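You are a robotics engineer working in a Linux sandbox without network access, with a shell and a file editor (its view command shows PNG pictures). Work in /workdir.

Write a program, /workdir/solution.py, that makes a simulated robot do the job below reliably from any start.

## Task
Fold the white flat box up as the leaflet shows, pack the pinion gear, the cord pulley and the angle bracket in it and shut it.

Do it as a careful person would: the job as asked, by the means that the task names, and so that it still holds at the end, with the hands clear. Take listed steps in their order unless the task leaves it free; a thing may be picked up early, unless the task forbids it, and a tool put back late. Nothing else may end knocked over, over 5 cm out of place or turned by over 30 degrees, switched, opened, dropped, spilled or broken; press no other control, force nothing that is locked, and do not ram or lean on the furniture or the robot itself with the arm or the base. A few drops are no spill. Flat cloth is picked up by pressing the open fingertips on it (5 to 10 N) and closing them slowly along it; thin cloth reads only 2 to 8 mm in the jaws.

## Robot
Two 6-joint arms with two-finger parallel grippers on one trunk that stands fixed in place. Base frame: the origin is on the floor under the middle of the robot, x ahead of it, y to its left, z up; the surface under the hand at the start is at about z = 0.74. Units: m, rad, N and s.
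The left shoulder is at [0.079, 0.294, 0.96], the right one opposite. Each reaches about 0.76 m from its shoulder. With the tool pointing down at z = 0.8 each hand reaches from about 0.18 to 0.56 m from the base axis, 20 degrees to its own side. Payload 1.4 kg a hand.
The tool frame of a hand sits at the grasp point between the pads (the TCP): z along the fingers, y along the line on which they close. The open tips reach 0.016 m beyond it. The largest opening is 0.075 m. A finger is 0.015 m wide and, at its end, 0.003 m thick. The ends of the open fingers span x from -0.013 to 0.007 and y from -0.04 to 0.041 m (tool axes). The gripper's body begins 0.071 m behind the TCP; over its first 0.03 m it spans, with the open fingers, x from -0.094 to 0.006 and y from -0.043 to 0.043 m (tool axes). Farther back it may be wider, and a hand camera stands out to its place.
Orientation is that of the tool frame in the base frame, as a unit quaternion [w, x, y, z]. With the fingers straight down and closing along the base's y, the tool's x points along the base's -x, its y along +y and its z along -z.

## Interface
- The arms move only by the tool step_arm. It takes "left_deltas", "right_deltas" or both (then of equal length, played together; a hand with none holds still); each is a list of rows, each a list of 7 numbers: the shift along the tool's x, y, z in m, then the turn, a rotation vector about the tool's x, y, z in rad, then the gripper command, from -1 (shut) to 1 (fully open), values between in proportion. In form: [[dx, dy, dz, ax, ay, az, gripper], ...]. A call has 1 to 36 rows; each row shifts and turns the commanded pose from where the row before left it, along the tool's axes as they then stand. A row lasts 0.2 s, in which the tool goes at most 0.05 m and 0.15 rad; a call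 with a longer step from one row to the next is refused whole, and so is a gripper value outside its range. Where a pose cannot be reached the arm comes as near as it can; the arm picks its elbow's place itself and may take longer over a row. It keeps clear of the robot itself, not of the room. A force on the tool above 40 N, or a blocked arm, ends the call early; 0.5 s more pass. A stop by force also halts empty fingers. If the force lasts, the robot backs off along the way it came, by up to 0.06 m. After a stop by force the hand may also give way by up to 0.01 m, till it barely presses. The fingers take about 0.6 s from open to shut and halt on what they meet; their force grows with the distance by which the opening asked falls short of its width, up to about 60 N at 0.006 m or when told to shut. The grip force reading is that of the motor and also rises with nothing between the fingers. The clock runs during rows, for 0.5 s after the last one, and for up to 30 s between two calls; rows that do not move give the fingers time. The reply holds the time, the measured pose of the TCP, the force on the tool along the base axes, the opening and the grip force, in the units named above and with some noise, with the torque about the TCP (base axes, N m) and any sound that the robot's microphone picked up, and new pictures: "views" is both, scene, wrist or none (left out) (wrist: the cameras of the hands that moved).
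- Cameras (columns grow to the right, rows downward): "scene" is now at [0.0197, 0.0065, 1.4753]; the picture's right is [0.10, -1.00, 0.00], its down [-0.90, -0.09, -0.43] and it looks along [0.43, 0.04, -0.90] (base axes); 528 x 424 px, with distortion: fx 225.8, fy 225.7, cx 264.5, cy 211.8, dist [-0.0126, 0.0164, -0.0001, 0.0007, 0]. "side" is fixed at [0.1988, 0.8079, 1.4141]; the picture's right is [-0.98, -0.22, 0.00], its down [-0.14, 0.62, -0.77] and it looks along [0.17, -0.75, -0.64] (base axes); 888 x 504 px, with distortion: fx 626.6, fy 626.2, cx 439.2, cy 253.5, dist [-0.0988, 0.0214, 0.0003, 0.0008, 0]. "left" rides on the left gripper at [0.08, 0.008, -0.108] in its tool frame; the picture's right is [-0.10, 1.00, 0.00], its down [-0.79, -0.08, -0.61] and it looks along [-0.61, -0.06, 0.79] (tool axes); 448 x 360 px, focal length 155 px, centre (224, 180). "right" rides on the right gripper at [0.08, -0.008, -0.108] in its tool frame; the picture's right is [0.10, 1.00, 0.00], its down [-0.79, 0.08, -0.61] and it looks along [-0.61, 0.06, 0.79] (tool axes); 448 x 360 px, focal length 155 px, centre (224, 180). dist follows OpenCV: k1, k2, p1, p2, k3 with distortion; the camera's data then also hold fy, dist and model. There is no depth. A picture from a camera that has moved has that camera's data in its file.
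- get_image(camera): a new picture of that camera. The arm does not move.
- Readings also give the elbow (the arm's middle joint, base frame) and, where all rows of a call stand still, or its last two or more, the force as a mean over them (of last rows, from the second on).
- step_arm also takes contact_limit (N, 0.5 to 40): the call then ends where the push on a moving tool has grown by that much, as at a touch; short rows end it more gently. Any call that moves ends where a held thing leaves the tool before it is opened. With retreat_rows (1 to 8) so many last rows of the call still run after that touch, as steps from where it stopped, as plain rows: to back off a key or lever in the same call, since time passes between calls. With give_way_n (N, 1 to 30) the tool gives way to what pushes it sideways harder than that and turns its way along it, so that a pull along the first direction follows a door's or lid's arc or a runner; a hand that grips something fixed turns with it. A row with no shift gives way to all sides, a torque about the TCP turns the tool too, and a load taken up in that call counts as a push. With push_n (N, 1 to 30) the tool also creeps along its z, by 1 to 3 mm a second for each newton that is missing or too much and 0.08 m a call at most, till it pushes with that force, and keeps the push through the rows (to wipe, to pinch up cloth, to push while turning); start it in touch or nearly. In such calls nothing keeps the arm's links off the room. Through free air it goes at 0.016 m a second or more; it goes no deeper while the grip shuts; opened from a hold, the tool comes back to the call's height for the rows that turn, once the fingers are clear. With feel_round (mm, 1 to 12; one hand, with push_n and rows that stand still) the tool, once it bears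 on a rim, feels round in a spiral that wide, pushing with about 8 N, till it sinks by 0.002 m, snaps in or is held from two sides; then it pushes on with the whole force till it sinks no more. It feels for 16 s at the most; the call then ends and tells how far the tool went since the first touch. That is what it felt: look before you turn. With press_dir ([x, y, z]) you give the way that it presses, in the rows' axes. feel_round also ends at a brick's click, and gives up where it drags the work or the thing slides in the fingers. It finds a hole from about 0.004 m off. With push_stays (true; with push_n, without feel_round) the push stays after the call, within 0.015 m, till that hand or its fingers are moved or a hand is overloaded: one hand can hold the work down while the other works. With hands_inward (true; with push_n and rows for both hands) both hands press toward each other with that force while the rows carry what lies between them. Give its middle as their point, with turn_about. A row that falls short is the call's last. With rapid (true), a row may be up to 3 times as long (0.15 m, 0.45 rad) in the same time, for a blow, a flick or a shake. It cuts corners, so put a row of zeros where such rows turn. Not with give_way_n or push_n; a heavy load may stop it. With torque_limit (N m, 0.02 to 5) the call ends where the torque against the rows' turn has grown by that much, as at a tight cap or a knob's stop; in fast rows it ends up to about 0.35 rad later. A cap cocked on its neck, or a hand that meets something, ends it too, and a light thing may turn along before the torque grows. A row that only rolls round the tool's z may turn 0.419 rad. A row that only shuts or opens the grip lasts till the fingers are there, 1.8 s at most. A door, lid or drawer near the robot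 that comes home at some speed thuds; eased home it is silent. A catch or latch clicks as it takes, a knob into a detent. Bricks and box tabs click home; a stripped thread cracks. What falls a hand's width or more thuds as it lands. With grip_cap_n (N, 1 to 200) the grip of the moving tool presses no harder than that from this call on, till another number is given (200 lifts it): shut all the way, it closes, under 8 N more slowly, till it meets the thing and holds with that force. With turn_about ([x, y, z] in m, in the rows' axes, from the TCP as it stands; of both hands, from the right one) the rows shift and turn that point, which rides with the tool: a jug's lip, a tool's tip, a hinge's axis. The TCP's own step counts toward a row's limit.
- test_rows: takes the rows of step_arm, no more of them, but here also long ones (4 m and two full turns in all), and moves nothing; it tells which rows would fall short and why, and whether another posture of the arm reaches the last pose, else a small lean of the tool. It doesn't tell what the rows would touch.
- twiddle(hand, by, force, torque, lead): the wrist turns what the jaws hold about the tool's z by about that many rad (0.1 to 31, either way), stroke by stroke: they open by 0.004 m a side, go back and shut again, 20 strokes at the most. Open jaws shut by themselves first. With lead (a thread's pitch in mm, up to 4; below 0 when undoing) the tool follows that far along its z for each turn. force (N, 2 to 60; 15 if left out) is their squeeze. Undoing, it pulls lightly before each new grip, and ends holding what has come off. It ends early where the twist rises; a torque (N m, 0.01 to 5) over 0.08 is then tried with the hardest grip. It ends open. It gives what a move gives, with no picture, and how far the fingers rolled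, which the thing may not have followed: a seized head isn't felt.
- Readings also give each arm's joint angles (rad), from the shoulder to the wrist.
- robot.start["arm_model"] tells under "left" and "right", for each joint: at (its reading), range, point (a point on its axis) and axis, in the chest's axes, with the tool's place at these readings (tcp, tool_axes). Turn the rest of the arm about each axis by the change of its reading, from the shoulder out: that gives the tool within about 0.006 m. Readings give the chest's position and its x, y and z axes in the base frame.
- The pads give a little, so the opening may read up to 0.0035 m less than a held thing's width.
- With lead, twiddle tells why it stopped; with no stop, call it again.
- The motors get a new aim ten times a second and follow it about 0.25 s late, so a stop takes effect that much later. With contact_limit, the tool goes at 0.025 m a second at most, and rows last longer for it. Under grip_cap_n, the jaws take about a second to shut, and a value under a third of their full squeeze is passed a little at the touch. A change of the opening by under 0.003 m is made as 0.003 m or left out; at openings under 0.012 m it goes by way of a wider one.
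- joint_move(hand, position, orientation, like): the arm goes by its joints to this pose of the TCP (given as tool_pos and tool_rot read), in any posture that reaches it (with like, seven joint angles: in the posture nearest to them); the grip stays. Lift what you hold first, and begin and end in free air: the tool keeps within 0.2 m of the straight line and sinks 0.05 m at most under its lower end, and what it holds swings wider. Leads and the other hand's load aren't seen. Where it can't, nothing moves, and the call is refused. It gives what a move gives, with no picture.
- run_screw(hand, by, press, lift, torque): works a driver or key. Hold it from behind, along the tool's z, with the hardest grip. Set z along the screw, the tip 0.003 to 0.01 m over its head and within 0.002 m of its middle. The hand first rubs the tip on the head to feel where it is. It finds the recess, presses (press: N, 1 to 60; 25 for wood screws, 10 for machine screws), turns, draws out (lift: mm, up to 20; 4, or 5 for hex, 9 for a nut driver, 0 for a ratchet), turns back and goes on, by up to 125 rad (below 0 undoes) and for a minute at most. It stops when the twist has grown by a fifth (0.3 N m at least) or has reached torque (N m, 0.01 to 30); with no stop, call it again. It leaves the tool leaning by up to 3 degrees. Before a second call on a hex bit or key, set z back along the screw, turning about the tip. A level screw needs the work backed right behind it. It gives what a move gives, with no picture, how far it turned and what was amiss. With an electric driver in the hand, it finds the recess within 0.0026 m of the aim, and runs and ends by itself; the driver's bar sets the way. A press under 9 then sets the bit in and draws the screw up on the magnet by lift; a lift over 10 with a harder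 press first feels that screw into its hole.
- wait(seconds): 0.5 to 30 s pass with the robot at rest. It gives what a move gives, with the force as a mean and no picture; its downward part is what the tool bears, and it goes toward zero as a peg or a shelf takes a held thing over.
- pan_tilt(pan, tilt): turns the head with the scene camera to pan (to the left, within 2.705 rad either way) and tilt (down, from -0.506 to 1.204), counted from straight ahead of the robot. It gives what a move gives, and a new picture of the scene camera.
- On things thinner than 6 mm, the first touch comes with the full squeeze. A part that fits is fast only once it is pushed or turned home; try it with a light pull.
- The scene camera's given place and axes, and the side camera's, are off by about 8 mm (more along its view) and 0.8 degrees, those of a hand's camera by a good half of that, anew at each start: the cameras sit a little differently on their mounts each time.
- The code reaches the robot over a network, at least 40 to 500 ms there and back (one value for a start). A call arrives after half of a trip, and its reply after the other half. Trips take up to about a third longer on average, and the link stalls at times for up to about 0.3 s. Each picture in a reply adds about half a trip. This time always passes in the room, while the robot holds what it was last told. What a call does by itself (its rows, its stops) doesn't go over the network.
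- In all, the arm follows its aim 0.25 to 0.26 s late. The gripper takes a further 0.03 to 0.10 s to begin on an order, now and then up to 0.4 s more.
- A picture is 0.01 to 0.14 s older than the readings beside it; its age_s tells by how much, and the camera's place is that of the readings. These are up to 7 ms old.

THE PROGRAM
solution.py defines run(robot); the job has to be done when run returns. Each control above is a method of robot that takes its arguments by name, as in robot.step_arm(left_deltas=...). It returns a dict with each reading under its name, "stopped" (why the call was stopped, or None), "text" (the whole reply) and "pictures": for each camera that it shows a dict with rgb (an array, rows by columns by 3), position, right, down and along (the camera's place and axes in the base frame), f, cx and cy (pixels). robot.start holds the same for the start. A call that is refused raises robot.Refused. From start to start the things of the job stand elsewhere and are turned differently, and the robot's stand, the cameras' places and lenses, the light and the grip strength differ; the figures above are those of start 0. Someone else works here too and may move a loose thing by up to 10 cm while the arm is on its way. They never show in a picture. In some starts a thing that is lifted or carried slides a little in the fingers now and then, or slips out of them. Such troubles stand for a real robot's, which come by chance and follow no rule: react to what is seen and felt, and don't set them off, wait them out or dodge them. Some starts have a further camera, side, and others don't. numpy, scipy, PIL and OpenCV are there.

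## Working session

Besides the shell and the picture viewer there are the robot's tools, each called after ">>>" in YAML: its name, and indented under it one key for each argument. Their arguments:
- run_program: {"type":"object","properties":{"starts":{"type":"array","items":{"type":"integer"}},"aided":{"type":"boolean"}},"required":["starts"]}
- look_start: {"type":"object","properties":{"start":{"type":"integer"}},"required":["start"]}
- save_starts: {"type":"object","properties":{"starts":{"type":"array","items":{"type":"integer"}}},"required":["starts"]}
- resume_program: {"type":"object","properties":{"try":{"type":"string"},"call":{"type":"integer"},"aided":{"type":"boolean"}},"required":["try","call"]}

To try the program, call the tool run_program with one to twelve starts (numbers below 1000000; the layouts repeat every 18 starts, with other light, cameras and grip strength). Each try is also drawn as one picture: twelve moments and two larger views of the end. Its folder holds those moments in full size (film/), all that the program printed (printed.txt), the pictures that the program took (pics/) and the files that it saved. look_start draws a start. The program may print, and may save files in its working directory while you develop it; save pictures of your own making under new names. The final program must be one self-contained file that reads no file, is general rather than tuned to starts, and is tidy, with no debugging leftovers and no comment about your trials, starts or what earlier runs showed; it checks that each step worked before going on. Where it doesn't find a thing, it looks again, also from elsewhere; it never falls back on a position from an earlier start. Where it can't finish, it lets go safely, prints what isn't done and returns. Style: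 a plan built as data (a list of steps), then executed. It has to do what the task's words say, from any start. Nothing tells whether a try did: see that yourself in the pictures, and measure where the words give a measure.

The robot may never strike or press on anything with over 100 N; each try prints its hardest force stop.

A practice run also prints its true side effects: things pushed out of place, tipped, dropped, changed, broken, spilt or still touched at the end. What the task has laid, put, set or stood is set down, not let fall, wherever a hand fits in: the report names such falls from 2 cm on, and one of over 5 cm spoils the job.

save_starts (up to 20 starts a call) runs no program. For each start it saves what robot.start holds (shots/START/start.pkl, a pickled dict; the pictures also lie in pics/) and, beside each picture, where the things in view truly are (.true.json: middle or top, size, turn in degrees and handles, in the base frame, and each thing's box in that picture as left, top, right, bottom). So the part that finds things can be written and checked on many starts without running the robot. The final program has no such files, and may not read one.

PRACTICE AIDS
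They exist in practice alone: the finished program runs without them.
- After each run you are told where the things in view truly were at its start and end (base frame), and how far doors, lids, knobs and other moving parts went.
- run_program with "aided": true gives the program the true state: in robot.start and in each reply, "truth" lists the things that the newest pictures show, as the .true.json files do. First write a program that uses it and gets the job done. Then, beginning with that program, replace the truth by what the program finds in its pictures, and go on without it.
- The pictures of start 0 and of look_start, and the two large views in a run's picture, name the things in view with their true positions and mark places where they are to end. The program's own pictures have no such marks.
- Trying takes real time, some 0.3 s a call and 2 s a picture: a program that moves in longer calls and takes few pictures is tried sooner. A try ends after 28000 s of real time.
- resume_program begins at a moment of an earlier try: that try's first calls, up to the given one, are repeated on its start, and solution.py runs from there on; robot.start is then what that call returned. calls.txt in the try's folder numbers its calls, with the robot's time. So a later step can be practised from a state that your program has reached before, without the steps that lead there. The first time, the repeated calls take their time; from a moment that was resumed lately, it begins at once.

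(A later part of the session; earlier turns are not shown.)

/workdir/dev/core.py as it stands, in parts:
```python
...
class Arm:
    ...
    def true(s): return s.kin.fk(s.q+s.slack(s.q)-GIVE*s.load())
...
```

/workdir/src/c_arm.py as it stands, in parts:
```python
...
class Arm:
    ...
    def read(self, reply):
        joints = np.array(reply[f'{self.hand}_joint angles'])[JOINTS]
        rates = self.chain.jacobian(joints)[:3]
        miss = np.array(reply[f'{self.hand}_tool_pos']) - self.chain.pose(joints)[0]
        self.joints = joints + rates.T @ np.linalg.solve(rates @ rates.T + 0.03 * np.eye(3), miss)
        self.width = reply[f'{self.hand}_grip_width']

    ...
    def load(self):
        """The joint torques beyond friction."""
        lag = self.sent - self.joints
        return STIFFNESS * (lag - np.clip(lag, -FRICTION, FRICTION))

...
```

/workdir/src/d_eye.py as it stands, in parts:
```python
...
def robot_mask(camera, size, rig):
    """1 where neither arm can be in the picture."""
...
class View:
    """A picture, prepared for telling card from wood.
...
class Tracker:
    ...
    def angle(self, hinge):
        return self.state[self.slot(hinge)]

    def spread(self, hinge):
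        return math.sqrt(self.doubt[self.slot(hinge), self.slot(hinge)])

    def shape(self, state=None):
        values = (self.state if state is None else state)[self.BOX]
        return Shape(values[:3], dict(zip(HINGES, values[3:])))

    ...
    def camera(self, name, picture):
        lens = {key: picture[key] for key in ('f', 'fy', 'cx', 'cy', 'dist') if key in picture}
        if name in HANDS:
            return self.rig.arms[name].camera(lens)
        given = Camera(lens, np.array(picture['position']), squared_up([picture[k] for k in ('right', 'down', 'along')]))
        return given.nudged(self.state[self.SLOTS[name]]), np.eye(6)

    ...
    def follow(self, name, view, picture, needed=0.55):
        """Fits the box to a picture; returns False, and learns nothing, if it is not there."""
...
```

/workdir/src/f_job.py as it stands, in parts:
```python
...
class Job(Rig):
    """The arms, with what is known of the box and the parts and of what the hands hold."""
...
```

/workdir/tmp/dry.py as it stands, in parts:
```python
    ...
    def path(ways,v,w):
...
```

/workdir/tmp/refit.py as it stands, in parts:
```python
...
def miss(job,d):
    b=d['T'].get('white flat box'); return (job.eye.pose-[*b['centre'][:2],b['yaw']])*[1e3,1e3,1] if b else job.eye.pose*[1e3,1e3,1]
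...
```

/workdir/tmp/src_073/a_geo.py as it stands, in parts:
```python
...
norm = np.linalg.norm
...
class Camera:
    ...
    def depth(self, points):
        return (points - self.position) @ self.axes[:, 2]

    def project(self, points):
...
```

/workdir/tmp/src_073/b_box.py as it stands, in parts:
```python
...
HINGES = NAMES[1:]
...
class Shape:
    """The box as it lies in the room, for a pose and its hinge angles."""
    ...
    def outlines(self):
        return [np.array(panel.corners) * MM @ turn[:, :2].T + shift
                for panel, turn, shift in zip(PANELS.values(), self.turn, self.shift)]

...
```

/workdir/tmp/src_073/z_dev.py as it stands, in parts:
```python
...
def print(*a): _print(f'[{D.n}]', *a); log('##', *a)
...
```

View /workdir/tmp/b.png

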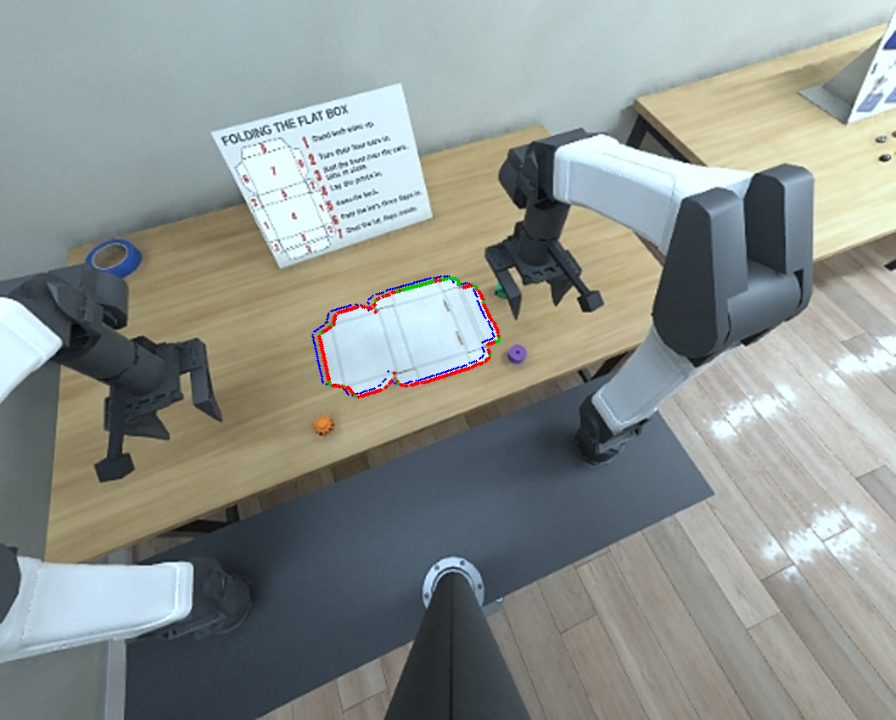

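View /workdir/tmp/a.png

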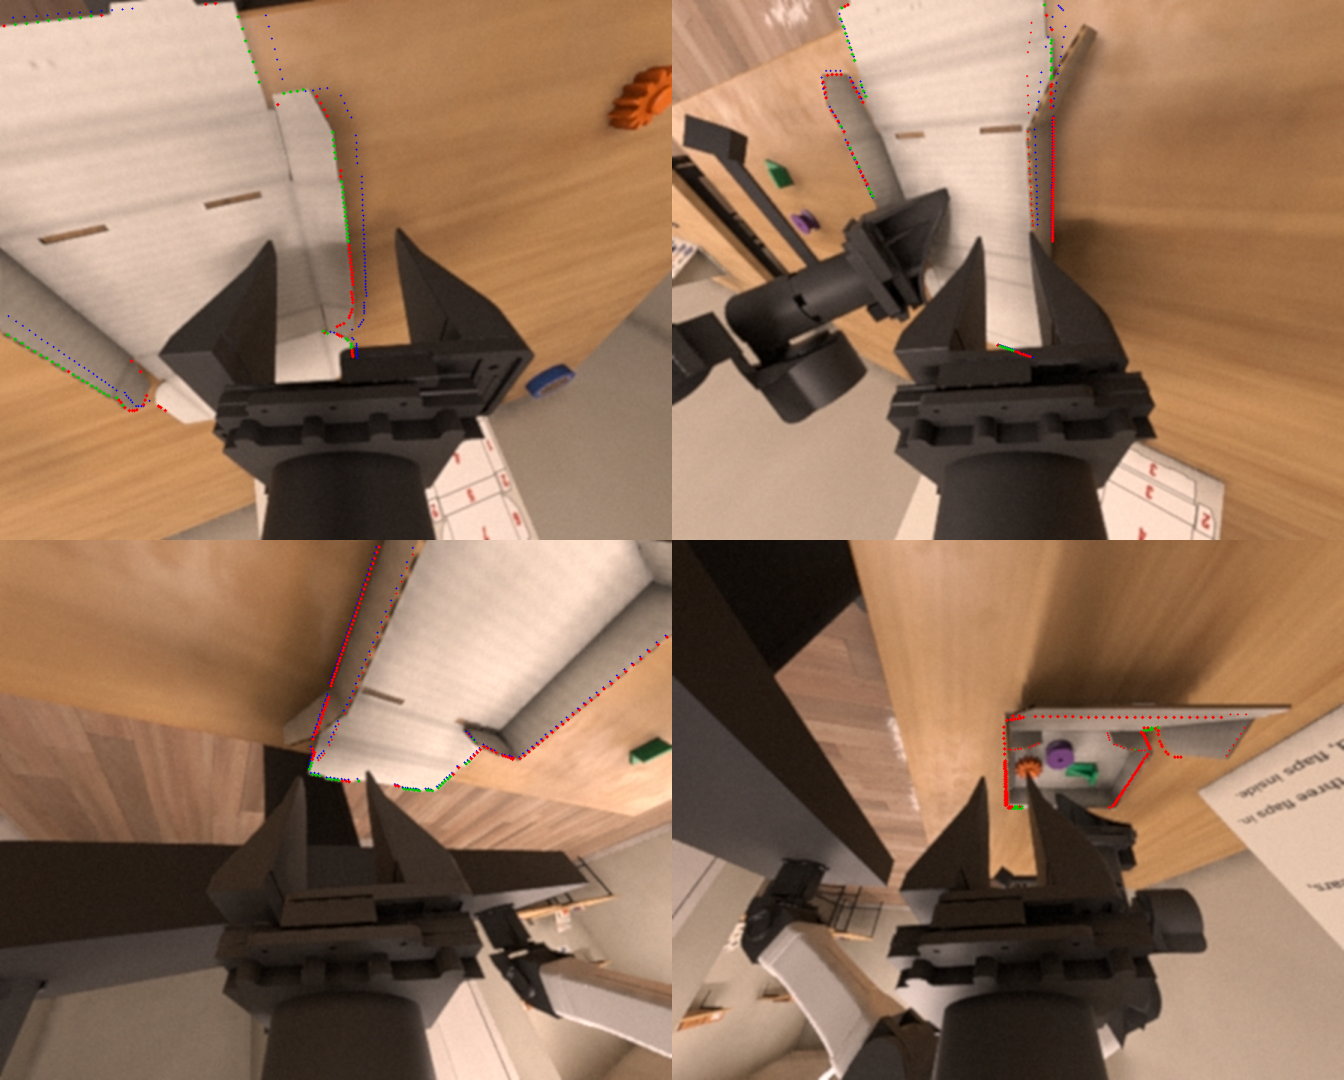

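```bash
cd /workdir; ls shots | tr '\n' ' '; echo; ls runs | tr '\n' ' ' | tail -c 600; echo; cat src/e_parts.py; cat tmp/batch.py; nproc; ls shots/5 shots/5/pics
```

```text
0 1 10 11 12 13 14 15 16 17 2 3 4 5 6 7 8 9 
art5 045_start5 046_start5 047_start5 048_start5 049_start5 050_start5 051_start5 052_start5 053_start5 054_start5 055_start5 056_start5 057_start5 058_start5 059_start5 060_start5 061_start1 062_start6 063_start1 063_start10 063_start17 064_start1 065_start1 066_start1 067_start10 067_start17 067_start5 068_start14 069_start17 069_start3 069_start8 070_start17 071_start17 072_start17 073_start0 073_start12 073_start13 073_start2 073_start3 073_start8 074_start19 074_start22 074_start23 074_start24 074_start25 074_start27 074_start28 074_start29 074_start32 074_start33 074_start34 074_start35 
# ---------------------------------------------------------------- seeing the parts

Part = namedtuple('Part', 'coloured pieces width is_round')
Sighting = namedtuple('Sighting', 'x y yaw match')


def disc(radius, height):
    return [(radius * cos(a), radius * sin(a), z) for a in range(0, 360, 20) for z in (0, height)]


PARTS = {
    'pinion gear': Part(lambda r, g, b: (r > 1.58 * g) & (b < 0.65 * g) & (r > 60),
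                        [disc(20, 12), disc(10, 22)], 0.039, True),
    'cord pulley': Part(lambda r, g, b: (b > 1.2 * g) & (r > 1.15 * g) & (b > 35), [disc(19, 20)], 0.037, True),
    'angle bracket': Part(lambda r, g, b: (r < 0.78 * g) & (b < 0.9 * g) & (g > 35),
                          [block((-21, 21), (-14, 14), (0, 4)), block((-21, -17), (-14, 14), (0, 22)),
                           block((-17,), (-2, 2), (4, 20)) + block((15,), (-2, 2), (4,))], 0.0275, False)}


def middle_of(mask):
    moments = cv2.moments(mask, True)
    return np.array([moments['m10'], moments['m01']]) / max(moments['m00'], 1) + 0.5


def fit_part(part, view, patch, corner, zoom):
    """Lays the part's outline over a patch of its colour, trying each way it may be turned."""
    camera = view.camera
    size = patch.shape[::-1]
    free = cv2.warpAffine(view.free, np.c_[zoom * np.eye(2), -zoom * corner], size) > 0.5
    patch = patch * free

    def below(mask):
        return camera.on_level(corner + middle_of(mask) / zoom, TABLE + 0.01)[0, :2]

    def outline(x, y, yaw):
        origin, axes = box_frame((x, y, yaw))
        canvas = np.zeros_like(patch)
        for piece in part.pieces:
            pixels = (camera.project(np.array(piece) * MM @ axes.T + origin) - corner) * zoom - 0.5
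            cv2.fillConvexPoly(canvas, cv2.convexHull(np.int32(pixels * 4)), 1, shift=2)
        return canvas * free

    def tried(yaw):
        place = below(patch)
        for _ in range(2):
            drawn = outline(*place, yaw)
            place = place + (below(patch) - below(drawn)) * drawn.any()
        drawn = outline(*place, yaw)
        return Sighting(*place, yaw, (drawn & patch).sum() / max((drawn | patch).sum(), 1))

    if part.is_round:
        return tried(0)
    rough = max(map(tried, range(-180, 180, 12)), key=lambda seen: seen.match)
    return max(map(tried, rough.yaw + np.arange(-8, 9, 2)), key=lambda seen: seen.match)


def find_part(name, view):
    """Where a picture shows a part on the table or in the box; None if it does not."""
    part, camera, zoom, best = PARTS[name], view.camera, 3, None
    mask = np.uint8(part.coloured(*cv2.split(view.rgb)) & (view.free > 0))
    _, _, boxes, middles = cv2.connectedComponentsWithStats(cv2.morphologyEx(mask, cv2.MORPH_CLOSE, np.ones((3, 3))))
    for (left, top, wide, high, area), middle in zip(boxes[1:], middles[1:]):
        place = camera.on_level(middle, TABLE + 0.01)[0]
        across = 0.04 * camera.lens['f'] / max(camera.depth(place), 0.01)
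        if not (0.1 < place[0] < 0.75 and abs(place[1]) < 0.6 and max(0.12 * across ** 2, 12) < area < 3 * across ** 2):
            continue
        margin = int(across / 2) + 3
        corner = np.maximum([left - margin, top - margin], 0)
        close = view.rgb[corner[1]:top + high + margin, corner[0]:left + wide + margin]
        patch = np.uint8(part.coloured(*cv2.split(cv2.resize(close, None, fx=zoom, fy=zoom))))
        patch = cv2.morphologyEx(patch, cv2.MORPH_OPEN, np.ones((3, 3)))
        if part.is_round and patch.any():
            cv2.fillConvexPoly(patch, cv2.convexHull(cv2.findNonZero(patch)), 1)
        seen = fit_part(part, view, patch, corner, zoom) if patch.any() else None
        if seen and seen.match > (best.match if best else 0.35):
            best = seen
    return best


# python3 tmp/batch.py RUN...  : refit all looks; prints those with low agreement or a pose far from the run's usual bias
import sys; a=sys.argv[1:]; __name__='x'; exec(open('/workdir/tmp/refit.py').read())
for r in a:
  for run in sorted(glob.glob(f'/workdir/runs/{r}*')):
    out=[]
    for f in sorted(glob.glob(run+'/*.look')):
        n=int(f[-8:-5])
        try: job,d,pic,view=load(run,n)
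        except ValueError: continue
        m0=miss(job,d); eye=job.eye; eye.follow(d['cam'],view,pic,needed=0)
        hs={''.join(w[0] for w in h.split()):(round(eye.angle(h)),round(eye.spread(h)),round(d['T'][h]['now'])) for h in HINGES if h in d['T'] and d['T'][h]['at']==n and abs(eye.angle(h)-d['T'][h]['now'])>6}
        out.append((n,d['cam'][0],m0,miss(job,d),eye.agreement,hs))
    if not out: continue
    bias=np.median([o[3] for o in out],0); print(run[-12:],len(out),'bias',bias,'rms',np.sqrt(np.mean([(o[3]-bias)**2 for o in out if o[0]>16],0)))
    for n,c,m0,m,ag,hs in out:
        if n>16 and (ag[0]<.7*ag[1] or norm((m-bias)*[1,1,2])>5 or hs): print('  ',n,c,m0-bias,'->',m-bias,np.round(ag),hs)
2
shots/5:
pics
start.pkl

shots/5/pics:
000_left.json
000_left.png
000_left.true.json
000_right.json
000_right.png
000_right.true.json
000_scene.json
000_scene.png
000_scene.true.json
000_side.json
000_side.png
000_side.true.json
```

>>> save_starts:
  starts: [100,101,102,103,104,105,106,107,108,109,110,111,112,113,114,115,116,117,118,119]

```text
shots/100: start.pkl, pics/000_scene.true.json, pics/000_right.true.json, pics/000_left.true.json, pics/000_side.true.json
shots/101: start.pkl, pics/000_scene.true.json, pics/000_right.true.json, pics/000_left.true.json, pics/000_side.true.json
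shots/102: start.pkl, pics/000_scene.true.json, pics/000_right.true.json, pics/000_left.true.json, pics/000_side.true.json
shots/103: start.pkl, pics/000_scene.true.json, pics/000_right.true.json, pics/000_left.true.json, pics/000_side.true.json
shots/104: start.pkl, pics/000_scene.true.json, pics/000_right.true.json, pics/000_left.true.json, pics/000_side.true.json
shots/105: start.pkl, pics/000_scene.true.json, pics/000_right.true.json, pics/000_left.true.json, pics/000_side.true.json
shots/106: start.pkl, pics/000_scene.true.json, pics/000_right.true.json, pics/000_left.true.json, pics/000_side.true.json
shots/107: start.pkl, pics/000_scene.true.json, pics/000_right.true.json, pics/000_left.true.json, pics/000_side.true.json
shots/108: start.pkl, pics/000_scene.true.json, pics/000_right.true.json, pics/000_left.true.json, pics/000_side.true.json
shots/109: start.pkl, pics/000_scene.true.json, pics/000_right.true.json, pics/000_left.true.json, pics/000_side.true.json
shots/110: start.pkl, pics/000_scene.true.json, pics/000_right.true.json, pics/000_left.true.json, pics/000_side.true.json
shots/111: start.pkl, pics/000_scene.true.json, pics/000_right.true.json, pics/000_left.true.json, pics/000_side.true.json
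shots/112: start.pkl, pics/000_scene.true.json, pics/000_right.true.json, pics/000_left.true.json, pics/000_side.true.json
shots/113: start.pkl, pics/000_scene.true.json, pics/000_right.true.json, pics/000_left.true.json, pics/000_side.true.json
shots/114: start.pkl, pics/000_scene.true.json, pics/000_right.true.json, pics/000_left.true.json, pics/000_side.true.json
shots/115: start.pkl, pics/000_scene.true.json, pics/000_right.true.json, pics/000_left.true.json, pics/000_side.true.json
shots/116: start.pkl, pics/000_scene.true.json, pics/000_right.true.json, pics/000_left.true.json, pics/000_side.true.json
shots/117: start.pkl, pics/000_scene.true.json, pics/000_right.true.json, pics/000_left.true.json, pics/000_side.true.json
shots/118: start.pkl, pics/000_scene.true.json, pics/000_right.true.json, pics/000_left.true.json, pics/000_side.true.json
shots/119: start.pkl, pics/000_scene.true.json, pics/000_right.true.json, pics/000_left.true.json, pics/000_side.true.json
```

>>> save_starts:
  starts: [120,121,122,123,124,125,126,127,128,129,130,131,132,133,134,135,136,137,138,139]

```text
shots/120: start.pkl, pics/000_scene.true.json, pics/000_right.true.json, pics/000_left.true.json, pics/000_side.true.json
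shots/121: start.pkl, pics/000_scene.true.json, pics/000_right.true.json, pics/000_left.true.json, pics/000_side.true.json
shots/122: start.pkl, pics/000_scene.true.json, pics/000_right.true.json, pics/000_left.true.json, pics/000_side.true.json
shots/123: start.pkl, pics/000_scene.true.json, pics/000_right.true.json, pics/000_left.true.json, pics/000_side.true.json
shots/124: start.pkl, pics/000_scene.true.json, pics/000_right.true.json, pics/000_left.true.json, pics/000_side.true.json
shots/125: start.pkl, pics/000_scene.true.json, pics/000_right.true.json, pics/000_left.true.json, pics/000_side.true.json
shots/126: start.pkl, pics/000_scene.true.json, pics/000_right.true.json, pics/000_left.true.json, pics/000_side.true.json
shots/127: start.pkl, pics/000_scene.true.json, pics/000_right.true.json, pics/000_left.true.json, pics/000_side.true.json
shots/128: start.pkl, pics/000_scene.true.json, pics/000_right.true.json, pics/000_left.true.json, pics/000_side.true.json
shots/129: start.pkl, pics/000_scene.true.json, pics/000_right.true.json, pics/000_left.true.json, pics/000_side.true.json
shots/130: start.pkl, pics/000_scene.true.json, pics/000_right.true.json, pics/000_left.true.json, pics/000_side.true.json
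shots/131: start.pkl, pics/000_scene.true.json, pics/000_right.true.json, pics/000_left.true.json, pics/000_side.true.json
shots/132: start.pkl, pics/000_scene.true.json, pics/000_right.true.json, pics/000_left.true.json, pics/000_side.true.json
shots/133: start.pkl, pics/000_scene.true.json, pics/000_right.true.json, pics/000_left.true.json, pics/000_side.true.json
shots/134: start.pkl, pics/000_scene.true.json, pics/000_right.true.json, pics/000_left.true.json, pics/000_side.true.json
shots/135: start.pkl, pics/000_scene.true.json, pics/000_right.true.json, pics/000_left.true.json, pics/000_side.true.json
shots/136: start.pkl, pics/000_scene.true.json, pics/000_right.true.json, pics/000_left.true.json, pics/000_side.true.json
shots/137: start.pkl, pics/000_scene.true.json, pics/000_right.true.json, pics/000_left.true.json, pics/000_side.true.json
shots/138: start.pkl, pics/000_scene.true.json, pics/000_right.true.json, pics/000_left.true.json, pics/000_side.true.json
shots/139: start.pkl, pics/000_scene.true.json, pics/000_right.true.json, pics/000_left.true.json, pics/000_side.true.json
```

```bash
cd /workdir; cat > tmp/shots.py <<'EOF'
import sys,glob,json,pickle,os
exec(''.join(open(f).read() for f in sorted(glob.glob('/workdir/src/[a-j]_*.py'))))
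np.set_printoptions(precision=2,suppress=True,linewidth=200)
class R:
    def __init__(s,start): s.start=start
def shot(n):
    start=pickle.load(open(f'/workdir/shots/{n}/start.pkl','rb')); T={}
    for c in ('scene','left','right','side'):
        f=f'/workdir/shots/{n}/pics/000_{c}.true.json'
        if os.path.exists(f):
            j=json.load(open(f)); 
            for t in (j if isinstance(j,list) else j.get('things',j)): T[t['name']]=t
    return Job(R(start)),start,T
STARTS=sorted(int(x) for x in os.listdir('/workdir/shots'))
EOF
cat > tmp/col.py <<'EOF'
exec(open('/workdir/tmp/shots.py').read())
rows=[]
for n in STARTS:
    job,start,T=shot(n); b=T['white flat box']; pose=(*b['centre'][:2],b['yaw'])
    for c in ('scene','left','right'):
        pic=start['pictures'][c]; cam=job.eye.camera(c,pic)[0]; rgb=pic['rgb']; free=robot_mask(cam,rgb.shape[:2],job)>0
        m=np.zeros(rgb.shape[:2],np.uint8); ok=True
        for o in Shape(pose,{}).outlines():
            if (cam.depth(o)<.03).any(): continue
            cv2.fillPoly(m,[np.int32(cam.project(o))],1)
        k=7 if c=='scene' else 21
        card=(cv2.erode(m,np.ones((k,k)))>0)&free; ring=(cv2.dilate(m,np.ones((3*k,3*k)))>0)&(cv2.dilate(m,np.ones((2*k,2*k)))==0)&free
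        if card.sum()<50: continue
        C=np.median(rgb[card],0); W=np.median(rgb[ring],0)
        px=np.float32(cv2.blur(rgb,(3,3))[free]); lo=px.min(1); sel=px[(lo>=np.percentile(lo,97))]; E=np.median(sel,0)
        v=View(rgb,cam,job)
        rows.append((n,c[0],C,C/C[1],W,(W/C)/(W/C)[0],(E/E[1])/(C/C[1]),v.wood,W[2]/W[0]))
A=lambda i:np.array([r[i] for r in rows])
for name,i in (('card',2),('card/g',3),('wood',4),('wood balanced',5),('estimate/true',6),('view.wood',7),('true b/r',8)):
    print(name,*[np.percentile(A(i),p,axis=0) for p in (0,5,50,95,100)])
for r in rows:
    if abs(r[6]-1).max()>.03 or r[8]>.66 or r[3][2]/r[3][0]<.86: print(*r[:7],round(r[7],2),round(r[8],2))
EOF
python3 tmp/col.py
```

```text
card [148. 146. 142.] [171.   166.95 155.65] [207.5 203.  193. ] [253.   246.1  228.75] [255. 255. 255.]
card/g [0.96 1.   0.88] [0.98 1.   0.89] [1.02 1.   0.95] [1.07 1.   1.  ] [1.1  1.   1.02]
wood [103.  82.  62.] [133.65 102.    72.  ] [165. 131.  91.] [207.05 169.35 119.  ] [233. 190. 142.]
wood balanced [1.   0.66 0.55] [1.   0.79 0.57] [1.   0.82 0.59] [1.   0.84 0.65] [1.   0.84 0.72]
estimate/true [0.94 1.   0.98] [0.98 1.   0.99] [1.   1.   1.01] [1.01 1.   1.05] [1.02 1.   1.1 ]
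view.wood 0.46047014 0.47908363 0.5396433 0.58902824 0.64252996
true b/r 0.4625 0.49487485758388766 0.5555555555555556 0.621139831828091 0.6918238993710691
0 s [193. 196. 186.] [0.98 1.   0.95] [158. 132.  90.] [1.   0.82 0.59] [1.   1.   1.05] 0.57 0.57
0 r [214. 201. 181.] [1.06 1.   0.9 ] [175. 135.  88.] [1.   0.82 0.59] [1.01 1.   1.01] 0.49 0.5
3 s [212. 196. 183.] [1.08 1.   0.93] [141. 102.  78.] [1.   0.78 0.64] [0.94 1.   1.04] 0.5 0.55
6 s [196. 199. 194.] [0.98 1.   0.97] [152. 126.  89.] [1.   0.82 0.59] [1.01 1.   1.04] 0.58 0.59
8 s [191. 183. 166.] [1.04 1.   0.91] [161. 125.  80.] [1.   0.81 0.57] [0.99 1.   1.06] 0.51 0.5
9 s [235. 229. 214.] [1.03 1.   0.93] [196.5 157.  104. ] [1.   0.82 0.58] [0.97 1.   1.07] 0.54 0.53
9 r [253. 244. 223.] [1.04 1.   0.91] [224. 170. 112.] [1.   0.79 0.57] [0.97 1.   1.09] 0.5 0.5
11 l [199. 207. 212.] [0.96 1.   1.02] [159. 138. 110.] [1.   0.83 0.65] [1. 1. 1.] 0.64 0.69
12 l [244. 238. 214.] [1.03 1.   0.9 ] [185. 149. 101.] [1.   0.83 0.62] [0.98 1.   1.04] 0.49 0.55
16 s [217. 217. 202.] [1.   1.   0.93] [178. 146.  98.] [1.   0.82 0.59] [1.   1.   1.07] 0.54 0.55
102 s [185. 177. 155.] [1.05 1.   0.88] [138. 107.  65.] [1.   0.81 0.56] [1.01 1.   1.01] 0.47 0.47
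103 s [186. 180. 161.] [1.03 1.   0.89] [150. 116.  75.] [1.   0.8  0.58] [0.97 1.   1.1 ] 0.51 0.5
104 s [248. 233. 207.] [1.06 1.   0.89] [201. 154.  96.] [1.   0.82 0.57] [0.98 1.   1.01] 0.48 0.48
104 r [233. 220. 200.] [1.06 1.   0.91] [167. 127.  83.] [1.   0.81 0.58] [1.   1.   1.01] 0.48 0.5
106 s [187. 171. 156.] [1.09 1.   0.91] [152. 111.  73.] [1.   0.8  0.58] [0.96 1.   1.07] 0.48 0.48
106 r [209. 193. 174.] [1.08 1.   0.9 ] [174. 131.  84.] [1.   0.82 0.58] [0.99 1.   1.01] 0.48 0.48
108 r [214. 201. 179.] [1.06 1.   0.89] [169. 131.  83.] [1.   0.83 0.59] [1. 1. 1.] 0.48 0.49
112 s [185. 176. 154.] [1.05 1.   0.88] [161.  127.   81.5] [1.   0.83 0.61] [1.02 1.   1.  ] 0.48 0.51
112 l [172. 162. 142.] [1.06 1.   0.88] [153. 121.  79.] [1.   0.84 0.63] [0.99 1.   1.  ] 0.46 0.52
112 r [187. 179. 159.] [1.04 1.   0.89] [150. 117.  73.] [1.   0.81 0.57] [1. 1. 1.] 0.47 0.49
113 s [254. 252. 236.] [1.01 1.   0.94] [202. 160. 106.] [1.   0.8  0.56] [0.99 1.   1.07] 0.53 0.52
116 s [239. 236. 227.] [1.01 1.   0.96] [209. 170. 117.] [1.   0.82 0.59] [0.99 1.   1.03] 0.57 0.56
120 r [254. 251. 241.] [1.01 1.   0.96] [197. 160. 113.] [1.   0.82 0.6 ] [0.99 1.   1.04] 0.54 0.57
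122 l [253. 250. 232.] [1.01 1.   0.93] [217. 174. 119.] [1.   0.81 0.6 ] [0.99 1.   1.04] 0.51 0.55
125 l [215. 215. 215.] [1. 1. 1.] [151. 126. 101.] [1.   0.83 0.67] [1. 1. 1.] 0.59 0.67
127 s [197. 193. 185.] [1.02 1.   0.96] [150. 118.  83.] [1.   0.8  0.59] [0.96 1.   1.05] 0.54 0.55
127 l [246. 234. 221.] [1.05 1.   0.94] [186. 143.  98.] [1.   0.81 0.59] [0.95 1.   1.02] 0.52 0.53
127 r [239. 221. 201.] [1.08 1.   0.91] [187. 137.  93.] [1.   0.79 0.59] [0.99 1.   1.01] 0.48 0.5
130 s [195. 198. 188.] [0.98 1.   0.95] [148. 123.  83.] [1.   0.82 0.58] [0.98 1.   1.03] 0.56 0.56
131 s [179. 171. 163.] [1.05 1.   0.95] [136. 104.  71.] [1.   0.8  0.57] [0.96 1.   1.05] 0.52 0.52
132 s [203. 184. 164.] [1.1  1.   0.89] [160. 117.  74.] [1.   0.81 0.57] [1.   1.   1.02] 0.46 0.46
136 s [197. 184. 168.] [1.07 1.   0.91] [171. 130.  85.] [1.   0.81 0.58] [1.02 1.   0.99] 0.5 0.5
138 l [253. 252. 238.] [1.   1.   0.94] [187. 156. 115.] [1.   0.84 0.65] [1.   1.   1.03] 0.53 0.61
```

```bash
cd /workdir; cp -r src tmp/src_074; cat > tmp/batch2.py <<'EOF'
# python3 tmp/batch2.py TAG RUN...  : refit all looks, store results in tmp/res_TAG.pkl ; prints summary
import sys; tag=sys.argv[1]; a=sys.argv[2:]; __name__='x'; exec(open('/workdir/tmp/refit.py').read())
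res={}
for r in a:
  for run in sorted(glob.glob(f'/workdir/runs/{r}*')):
    out=[]
    for f in sorted(glob.glob(run+'/*.look')):
        n=int(f[-8:-5])
        try: job,d,pic,view=load(run,n)
        except ValueError: continue
        m0=miss(job,d); eye=job.eye; uns=[h for h in HINGES if eye.spread(h)>9]; eye.follow(d['cam'],view,pic,needed=0)
        hs={''.join(w[0] for w in h.split()):(round(eye.angle(h)),round(eye.spread(h)),round(d['T'][h]['now'])) for h in HINGES if h in d['T'] and d['T'][h]['at']==n and abs(eye.angle(h)-d['T'][h]['now'])>max(7,2*eye.spread(h))}
        out.append((n,d['cam'][0],m0,miss(job,d),eye.agreement,hs))
    res[run[-11:]]=out
pickle.dump(res,open(f'/workdir/tmp/res_{tag}.pkl','wb'))
EOF
cat > tmp/cmp.py <<'EOF'
import sys,pickle,glob,numpy as np
np.set_printoptions(precision=1,suppress=True,linewidth=200)
def ld(t):
    r={}
    for f in glob.glob(f'/workdir/tmp/res_{t}[0-9].pkl'): r.update(pickle.load(open(f,'rb')))
    return r
Rs=[ld(t) for t in sys.argv[1:] if t!='-v']
for run in sorted(Rs[-1]):
    s=run
    for R in Rs:
        out=R[run]; bias=np.median([o[3] for o in out],0); e=np.array([(o[3]-bias) for o in out if o[0]>16]); ag=np.array([o[4][0]/max(o[4][1],1) for o in out])
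        e=e[abs(e).max(1)<30]
        s+=f' | rms {np.sqrt((e**2).mean(0))} ag {ag.mean():.2f} low {(ag<.6).sum()} hs {sum(len(o[5]) for o in out):2d}'
    print(s)
    if '-v' in sys.argv:
        for n,c,m0,m,ag,hs in out:
            if n>16 and (ag[0]<.6*ag[1] or np.linalg.norm((m-bias)*[1,1,2])>7 or hs): print('      ',n,c,m0-bias,'->',m-bias,np.round(ag),hs)
EOF
time (OMP_NUM_THREADS=1 OPENBLAS_NUM_THREADS=1 python3 tmp/batch2.py old0 074_start1 074_start2[2-7] & OMP_NUM_THREADS=1 OPENBLAS_NUM_THREADS=1 python3 tmp/batch2.py old1 074_start2[89] 074_start3 ; wait); python3 tmp/cmp.py old
```

```text
074_start19 | rms [1.8 1.8 0.5] ag 0.93 low 0 hs  1
074_start22 | rms [1.5 1.3 0.4] ag 0.91 low 1 hs  0
074_start23 | rms [1.3 1.8 0.4] ag 0.91 low 1 hs  0
074_start24 | rms [1.4 1.7 0.4] ag 0.91 low 3 hs  5
074_start25 | rms [1.9 2.4 0.5] ag 0.88 low 3 hs  4
074_start27 | rms [1.6 2.1 0.4] ag 0.83 low 10 hs 12
074_start28 | rms [6.5 2.2 1.5] ag 0.79 low 5 hs  0
074_start29 | rms [2.5 2.7 0.6] ag 0.88 low 1 hs 15
074_start32 | rms [1.2 1.6 0.5] ag 0.85 low 7 hs 12
074_start33 | rms [1.3 2.2 0.4] ag 0.93 low 0 hs  0
074_start34 | rms [2.  2.7 0.5] ag 0.91 low 1 hs  4
074_start35 | rms [1.7 2.  0.5] ag 0.86 low 1 hs  0
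real	0m30.003s
user	0m54.817s
sys	0m0.643s
```

```bash
cd /workdir; cat src/g_parts.py
```

```text
# ---------------------------------------------------------------- handling the parts

WAITING_SPOTS = [(0.32, 0.36), (0.42, 0.36), (0.37, 0.44), (0.5, 0.39)]
PACKED_SPOTS = {'pinion gear': (-52, 0), 'cord pulley': (-14, 32), 'angle bracket': (30, -6)}
CARRYING, APPROACH = 0.049, 0.075
FAR_SIDE = np.array([(0.6 + z / 2, y, TABLE + z) for y in np.arange(-0.22, 0.3, 0.02) for z in np.arange(0.02, 0.2, 0.02)])


@dataclass
class Grasp:
    """A hand astride a part of a given width; its fingers flare toward face and lean that way by pitch."""
    hand: str
    x: float
    y: float
    face: float
    pitch: float
    width: float

    def aim(self, height=0.0, play=None):
        """The aim at a height above the table, with the jaws shut or so much wider than the part."""
        back = (0.007 - height) * math.tan(math.radians(self.pitch))
        place = [self.x - back * cos(self.face), self.y - back * sin(self.face),
                 TABLE + height + 0.002 + 0.004 * abs(sin(self.pitch))]
        return Aim(place, about_z(SQUARE + self.face) @ upright(0, 0, self.pitch), self.width + play if play else 0)

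    def lookout(self, height):
        """The aim above the part, moved out where the robot's platform would hide the part from the camera."""
        aim = self.aim(height, 0.022)
        camera = aim.tcp + aim.axes @ MOUNT[self.hand][0]
        return aim.moved([max(0, 0.2 + 1.5 * max(0, 0.2 - self.x) - camera[0]), 0, 0])

    def possible(self, job, obstacles, play):
        aims = self.aim(0, play), self.aim(CARRYING, play), self.aim(APPROACH, play)
        return (all(job.arms[self.hand].solve(aim)[1] > 0.1 and aim.clearance(PLATFORM) > 0.016 for aim in aims)
                and aims[0].clearance(obstacles) > 0.003)


def survey(job, names):
    """Looks for parts from one place after another until each has been seen well."""
    found = {}
    for cameras in job.vantages():
        for camera in cameras:
            view, _ = job.eye.view(camera)
            for name in PARTS:
                seen = find_part(name, view)
                if seen and (name not in found or seen.match > found[name].match):
                    found[name] = seen
        if all(name in found and found[name].match > 0.7 for name in names):
            break
    job.parts = found
    for name in names:
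        if name not in found:
            raise Trouble(f'the {name} is not to be seen')


def other_parts(job, name):
    return [np.array([seen.x, seen.y, TABLE]) for other, seen in job.parts.items() if other != name]


def obstacles_for(job, name):
    """Points on the other parts and on what stands up of the box."""
    edges = job.eye.shape().edges()[0]
    return np.vstack([edges[edges[:, 2] > TABLE + 0.008]]
                     + [place + np.array(disc(22, 22)) * MM for place in other_parts(job, name)])


def choose_grasp(job, name, pitches, last=None):
    """The handiest grasp that the part's place allows, preferring one like the last."""
    part, (x, y, yaw, _), options = PARTS[name], job.parts[name], []
    for hand in HANDS:
        if part.is_round:
            grips = [(x, y, face, part.width, 0) for face in range(-90, 91, 15)]
        else:
            grips = [(x - 0.008 * cos(yaw), y - 0.008 * sin(yaw), wrap(yaw + turn + skew), part.width, abs(skew))
                     for turn in (0, 180) for skew in (0, -10, 10, -20, 20)]
            grips += [(x, y, wrap(yaw + turn), 0.0415, 25) for turn in (90, 270)]
            grips += [(x, y, face, 0.048, 70) for face in (0, -15, 15)]
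        for *place, face, width, awkward in grips:
            for pitch in pitches:
                cost = abs(pitch) + 0.15 * abs(face - azimuth(hand, x, y) / 2) + awkward
                cost += 60 * (y * SIGN[hand] > 0)
                if last and (last.hand, last.pitch) == (hand, pitch) and abs(face - last.face) < 14:
                    cost -= 15
                options.append((cost, Grasp(hand, *place, face, pitch, width)))
    obstacles = obstacles_for(job, name)
    options.sort(key=lambda option: option[0])
    return next((grasp for avoided in (np.vstack([obstacles, FAR_SIDE]), obstacles)
                 for _, grasp in options if grasp.possible(job, avoided, 0.022)), None)


def pick(job, name, pitches):
    """Looks at a part from just above it until it lies as expected, and takes it."""
    grasp = choose_grasp(job, name, pitches)
    for _ in range(4):
        if not grasp:
            raise Trouble(f'there is no way to take the {name}')
        hand = grasp.hand
        job.away(OTHER[hand])
        job.move({hand: job.over(hand, grasp.lookout(APPROACH)) + [grasp.lookout(CARRYING)]})
        seen = find_part(name, job.eye.view(hand)[0])
        if not seen:
            raise Trouble(f'the {name} is no longer there')
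        job.parts[name] = seen
        last, grasp = grasp, choose_grasp(job, name, pitches, grasp)
        if (grasp and (grasp.hand, grasp.pitch) == (hand, last.pitch) and abs(grasp.face - last.face) < 25
                and math.hypot(grasp.x - last.x, grasp.y - last.y) < 0.02):
            break
    else:
        raise Trouble(f'the {name} does not keep still')
    job.move({hand: [grasp.aim(0.03, 0.022), grasp.aim(0, 0.022)]}, speed=0.02, rest=2)
    job.shut_jaws(hand, 20)
    job.check_grip(hand, name, 15, 53)
    job.picked = replace(grasp, width=job.arms[hand].width)
    return job.picked


def carry_over(job, name, start, goal, height):
    """Lifts a part and takes it, level, to above its goal."""
    def between(share):
        x, y, face = (a + (b - a) * share for a, b in ((start.x, goal.x), (start.y, goal.y), (start.face, goal.face)))
        return replace(start, x=x, y=y, face=face).aim(height)

    job.move({start.hand: [between(share) for share in np.linspace(0, 1, 4)]}, turn=0.1)
    job.check_grip(start.hand, name, start.width / MM - 6, 53)


def set_down(job, grasp, floor=0.0):
    """Sets the held part on the table, or on a floor above it, and lifts the hand off."""
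    hand = grasp.hand
    job.move({hand: grasp.aim(floor).but(force=-3 * UP).landing(0.012)}, speed=0.015)
    job.picked = None
    job.move({hand: [grasp.aim(floor, 0.012), None, grasp.aim(0.06, 0.012)]}, cap=200)


def is_packed(job, name):
    u, v, _ = job.in_box(np.array([*job.parts[name][:2], TABLE]))
    return abs(u) < 70 and -42 < v < 48


def park(job, name, anyway=False):
    """Sets a part aside where neither the blank nor the hands will sweep over it."""
    if name not in job.parts:
        survey(job, [name])
    if 0.29 < job.parts[name].x < 0.48 and abs(job.parts[name].y) > 0.32 and not anyway:
        return
    grasp = pick(job, name, (0, 12, -12, 24, -24, 33, -33))
    taken = np.vstack([job.eye.shape().edges()[0], *other_parts(job, name)])[:, :2]
    goals = (replace(grasp, x=x, y=-y * SIGN[grasp.hand], face=face)
             for room in (0.08, 0.055) for x, y in WAITING_SPOTS for face in (0, 45, -45, 90, -90)
             if norm(taken - [x, -y * SIGN[grasp.hand]], axis=1).min() > room)
    obstacles = obstacles_for(job, name)
    goal = next((goal for goal in goals if goal.possible(job, obstacles, 0.012)), None)
    if not goal:
        raise Trouble(f'there is no room for the {name}')
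    carry_over(job, name, grasp, goal, CARRYING if job.eye.angle('right side') > 20 else 0.034)
    set_down(job, goal)
    seen = find_part(name, job.eye.view(goal.hand)[0])
    if not seen or math.hypot(seen.x - goal.x, seen.y - goal.y) > 0.035:
        raise Trouble(f'the {name} is not where it was set')
    job.parts[name] = seen


def packed_spot(job, name, grasp):
    """The grasp that sets a part in the box, as near to its own spot as the others leave room for."""
    origin, frame = box_frame(job.eye.pose)
    spots = [PACKED_SPOTS[name]] + [(u, v) for u in range(-56, 45, 4) for v in range(-14, 35, 4)]
    others, obstacles = other_parts(job, name), obstacles_for(job, name)
    for room in (0.045, 0.041):
        for spot in sorted(spots, key=lambda spot: math.dist(spot, PACKED_SPOTS[name])):
            place = origin + frame[:, :2] @ spot * MM
            goal = replace(grasp, x=place[0], y=place[1], face=wrap(job.eye.pose[2]))
            if (all(norm(place - other) > room for other in others)
                    and goal.aim(CARD * MM, 0.012).clearance(obstacles) > room - 0.044):
                return goal
    raise Trouble(f'there is no room for the {name} in the box')


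def pack(job, name):
    if name not in job.parts:
        survey(job, [name])
    if is_packed(job, name):
        return
    bring(job, SIDEWAYS, 0.04, 20)
    if not choose_grasp(job, name, (0,)):
        park(job, name, anyway=True)
    grasp = pick(job, name, (0,))
    carry_over(job, name, grasp, packed_spot(job, name, grasp), CARRYING)
    job.look(grasp.hand)
    set_down(job, packed_spot(job, name, grasp), CARD * MM)
    job.parts.pop(name)
    seen = find_part(name, job.eye.view(grasp.hand)[0])
    if seen:
        job.parts[name] = seen
    if not seen or not is_packed(job, name):
        raise Trouble(f'the {name} is not in the box')


def check_contents(job):
    """Looks at all parts again, and packs any that is no longer in the box."""
    survey(job, PARTS)
    for name in PARTS:
        pack(job, name)
```

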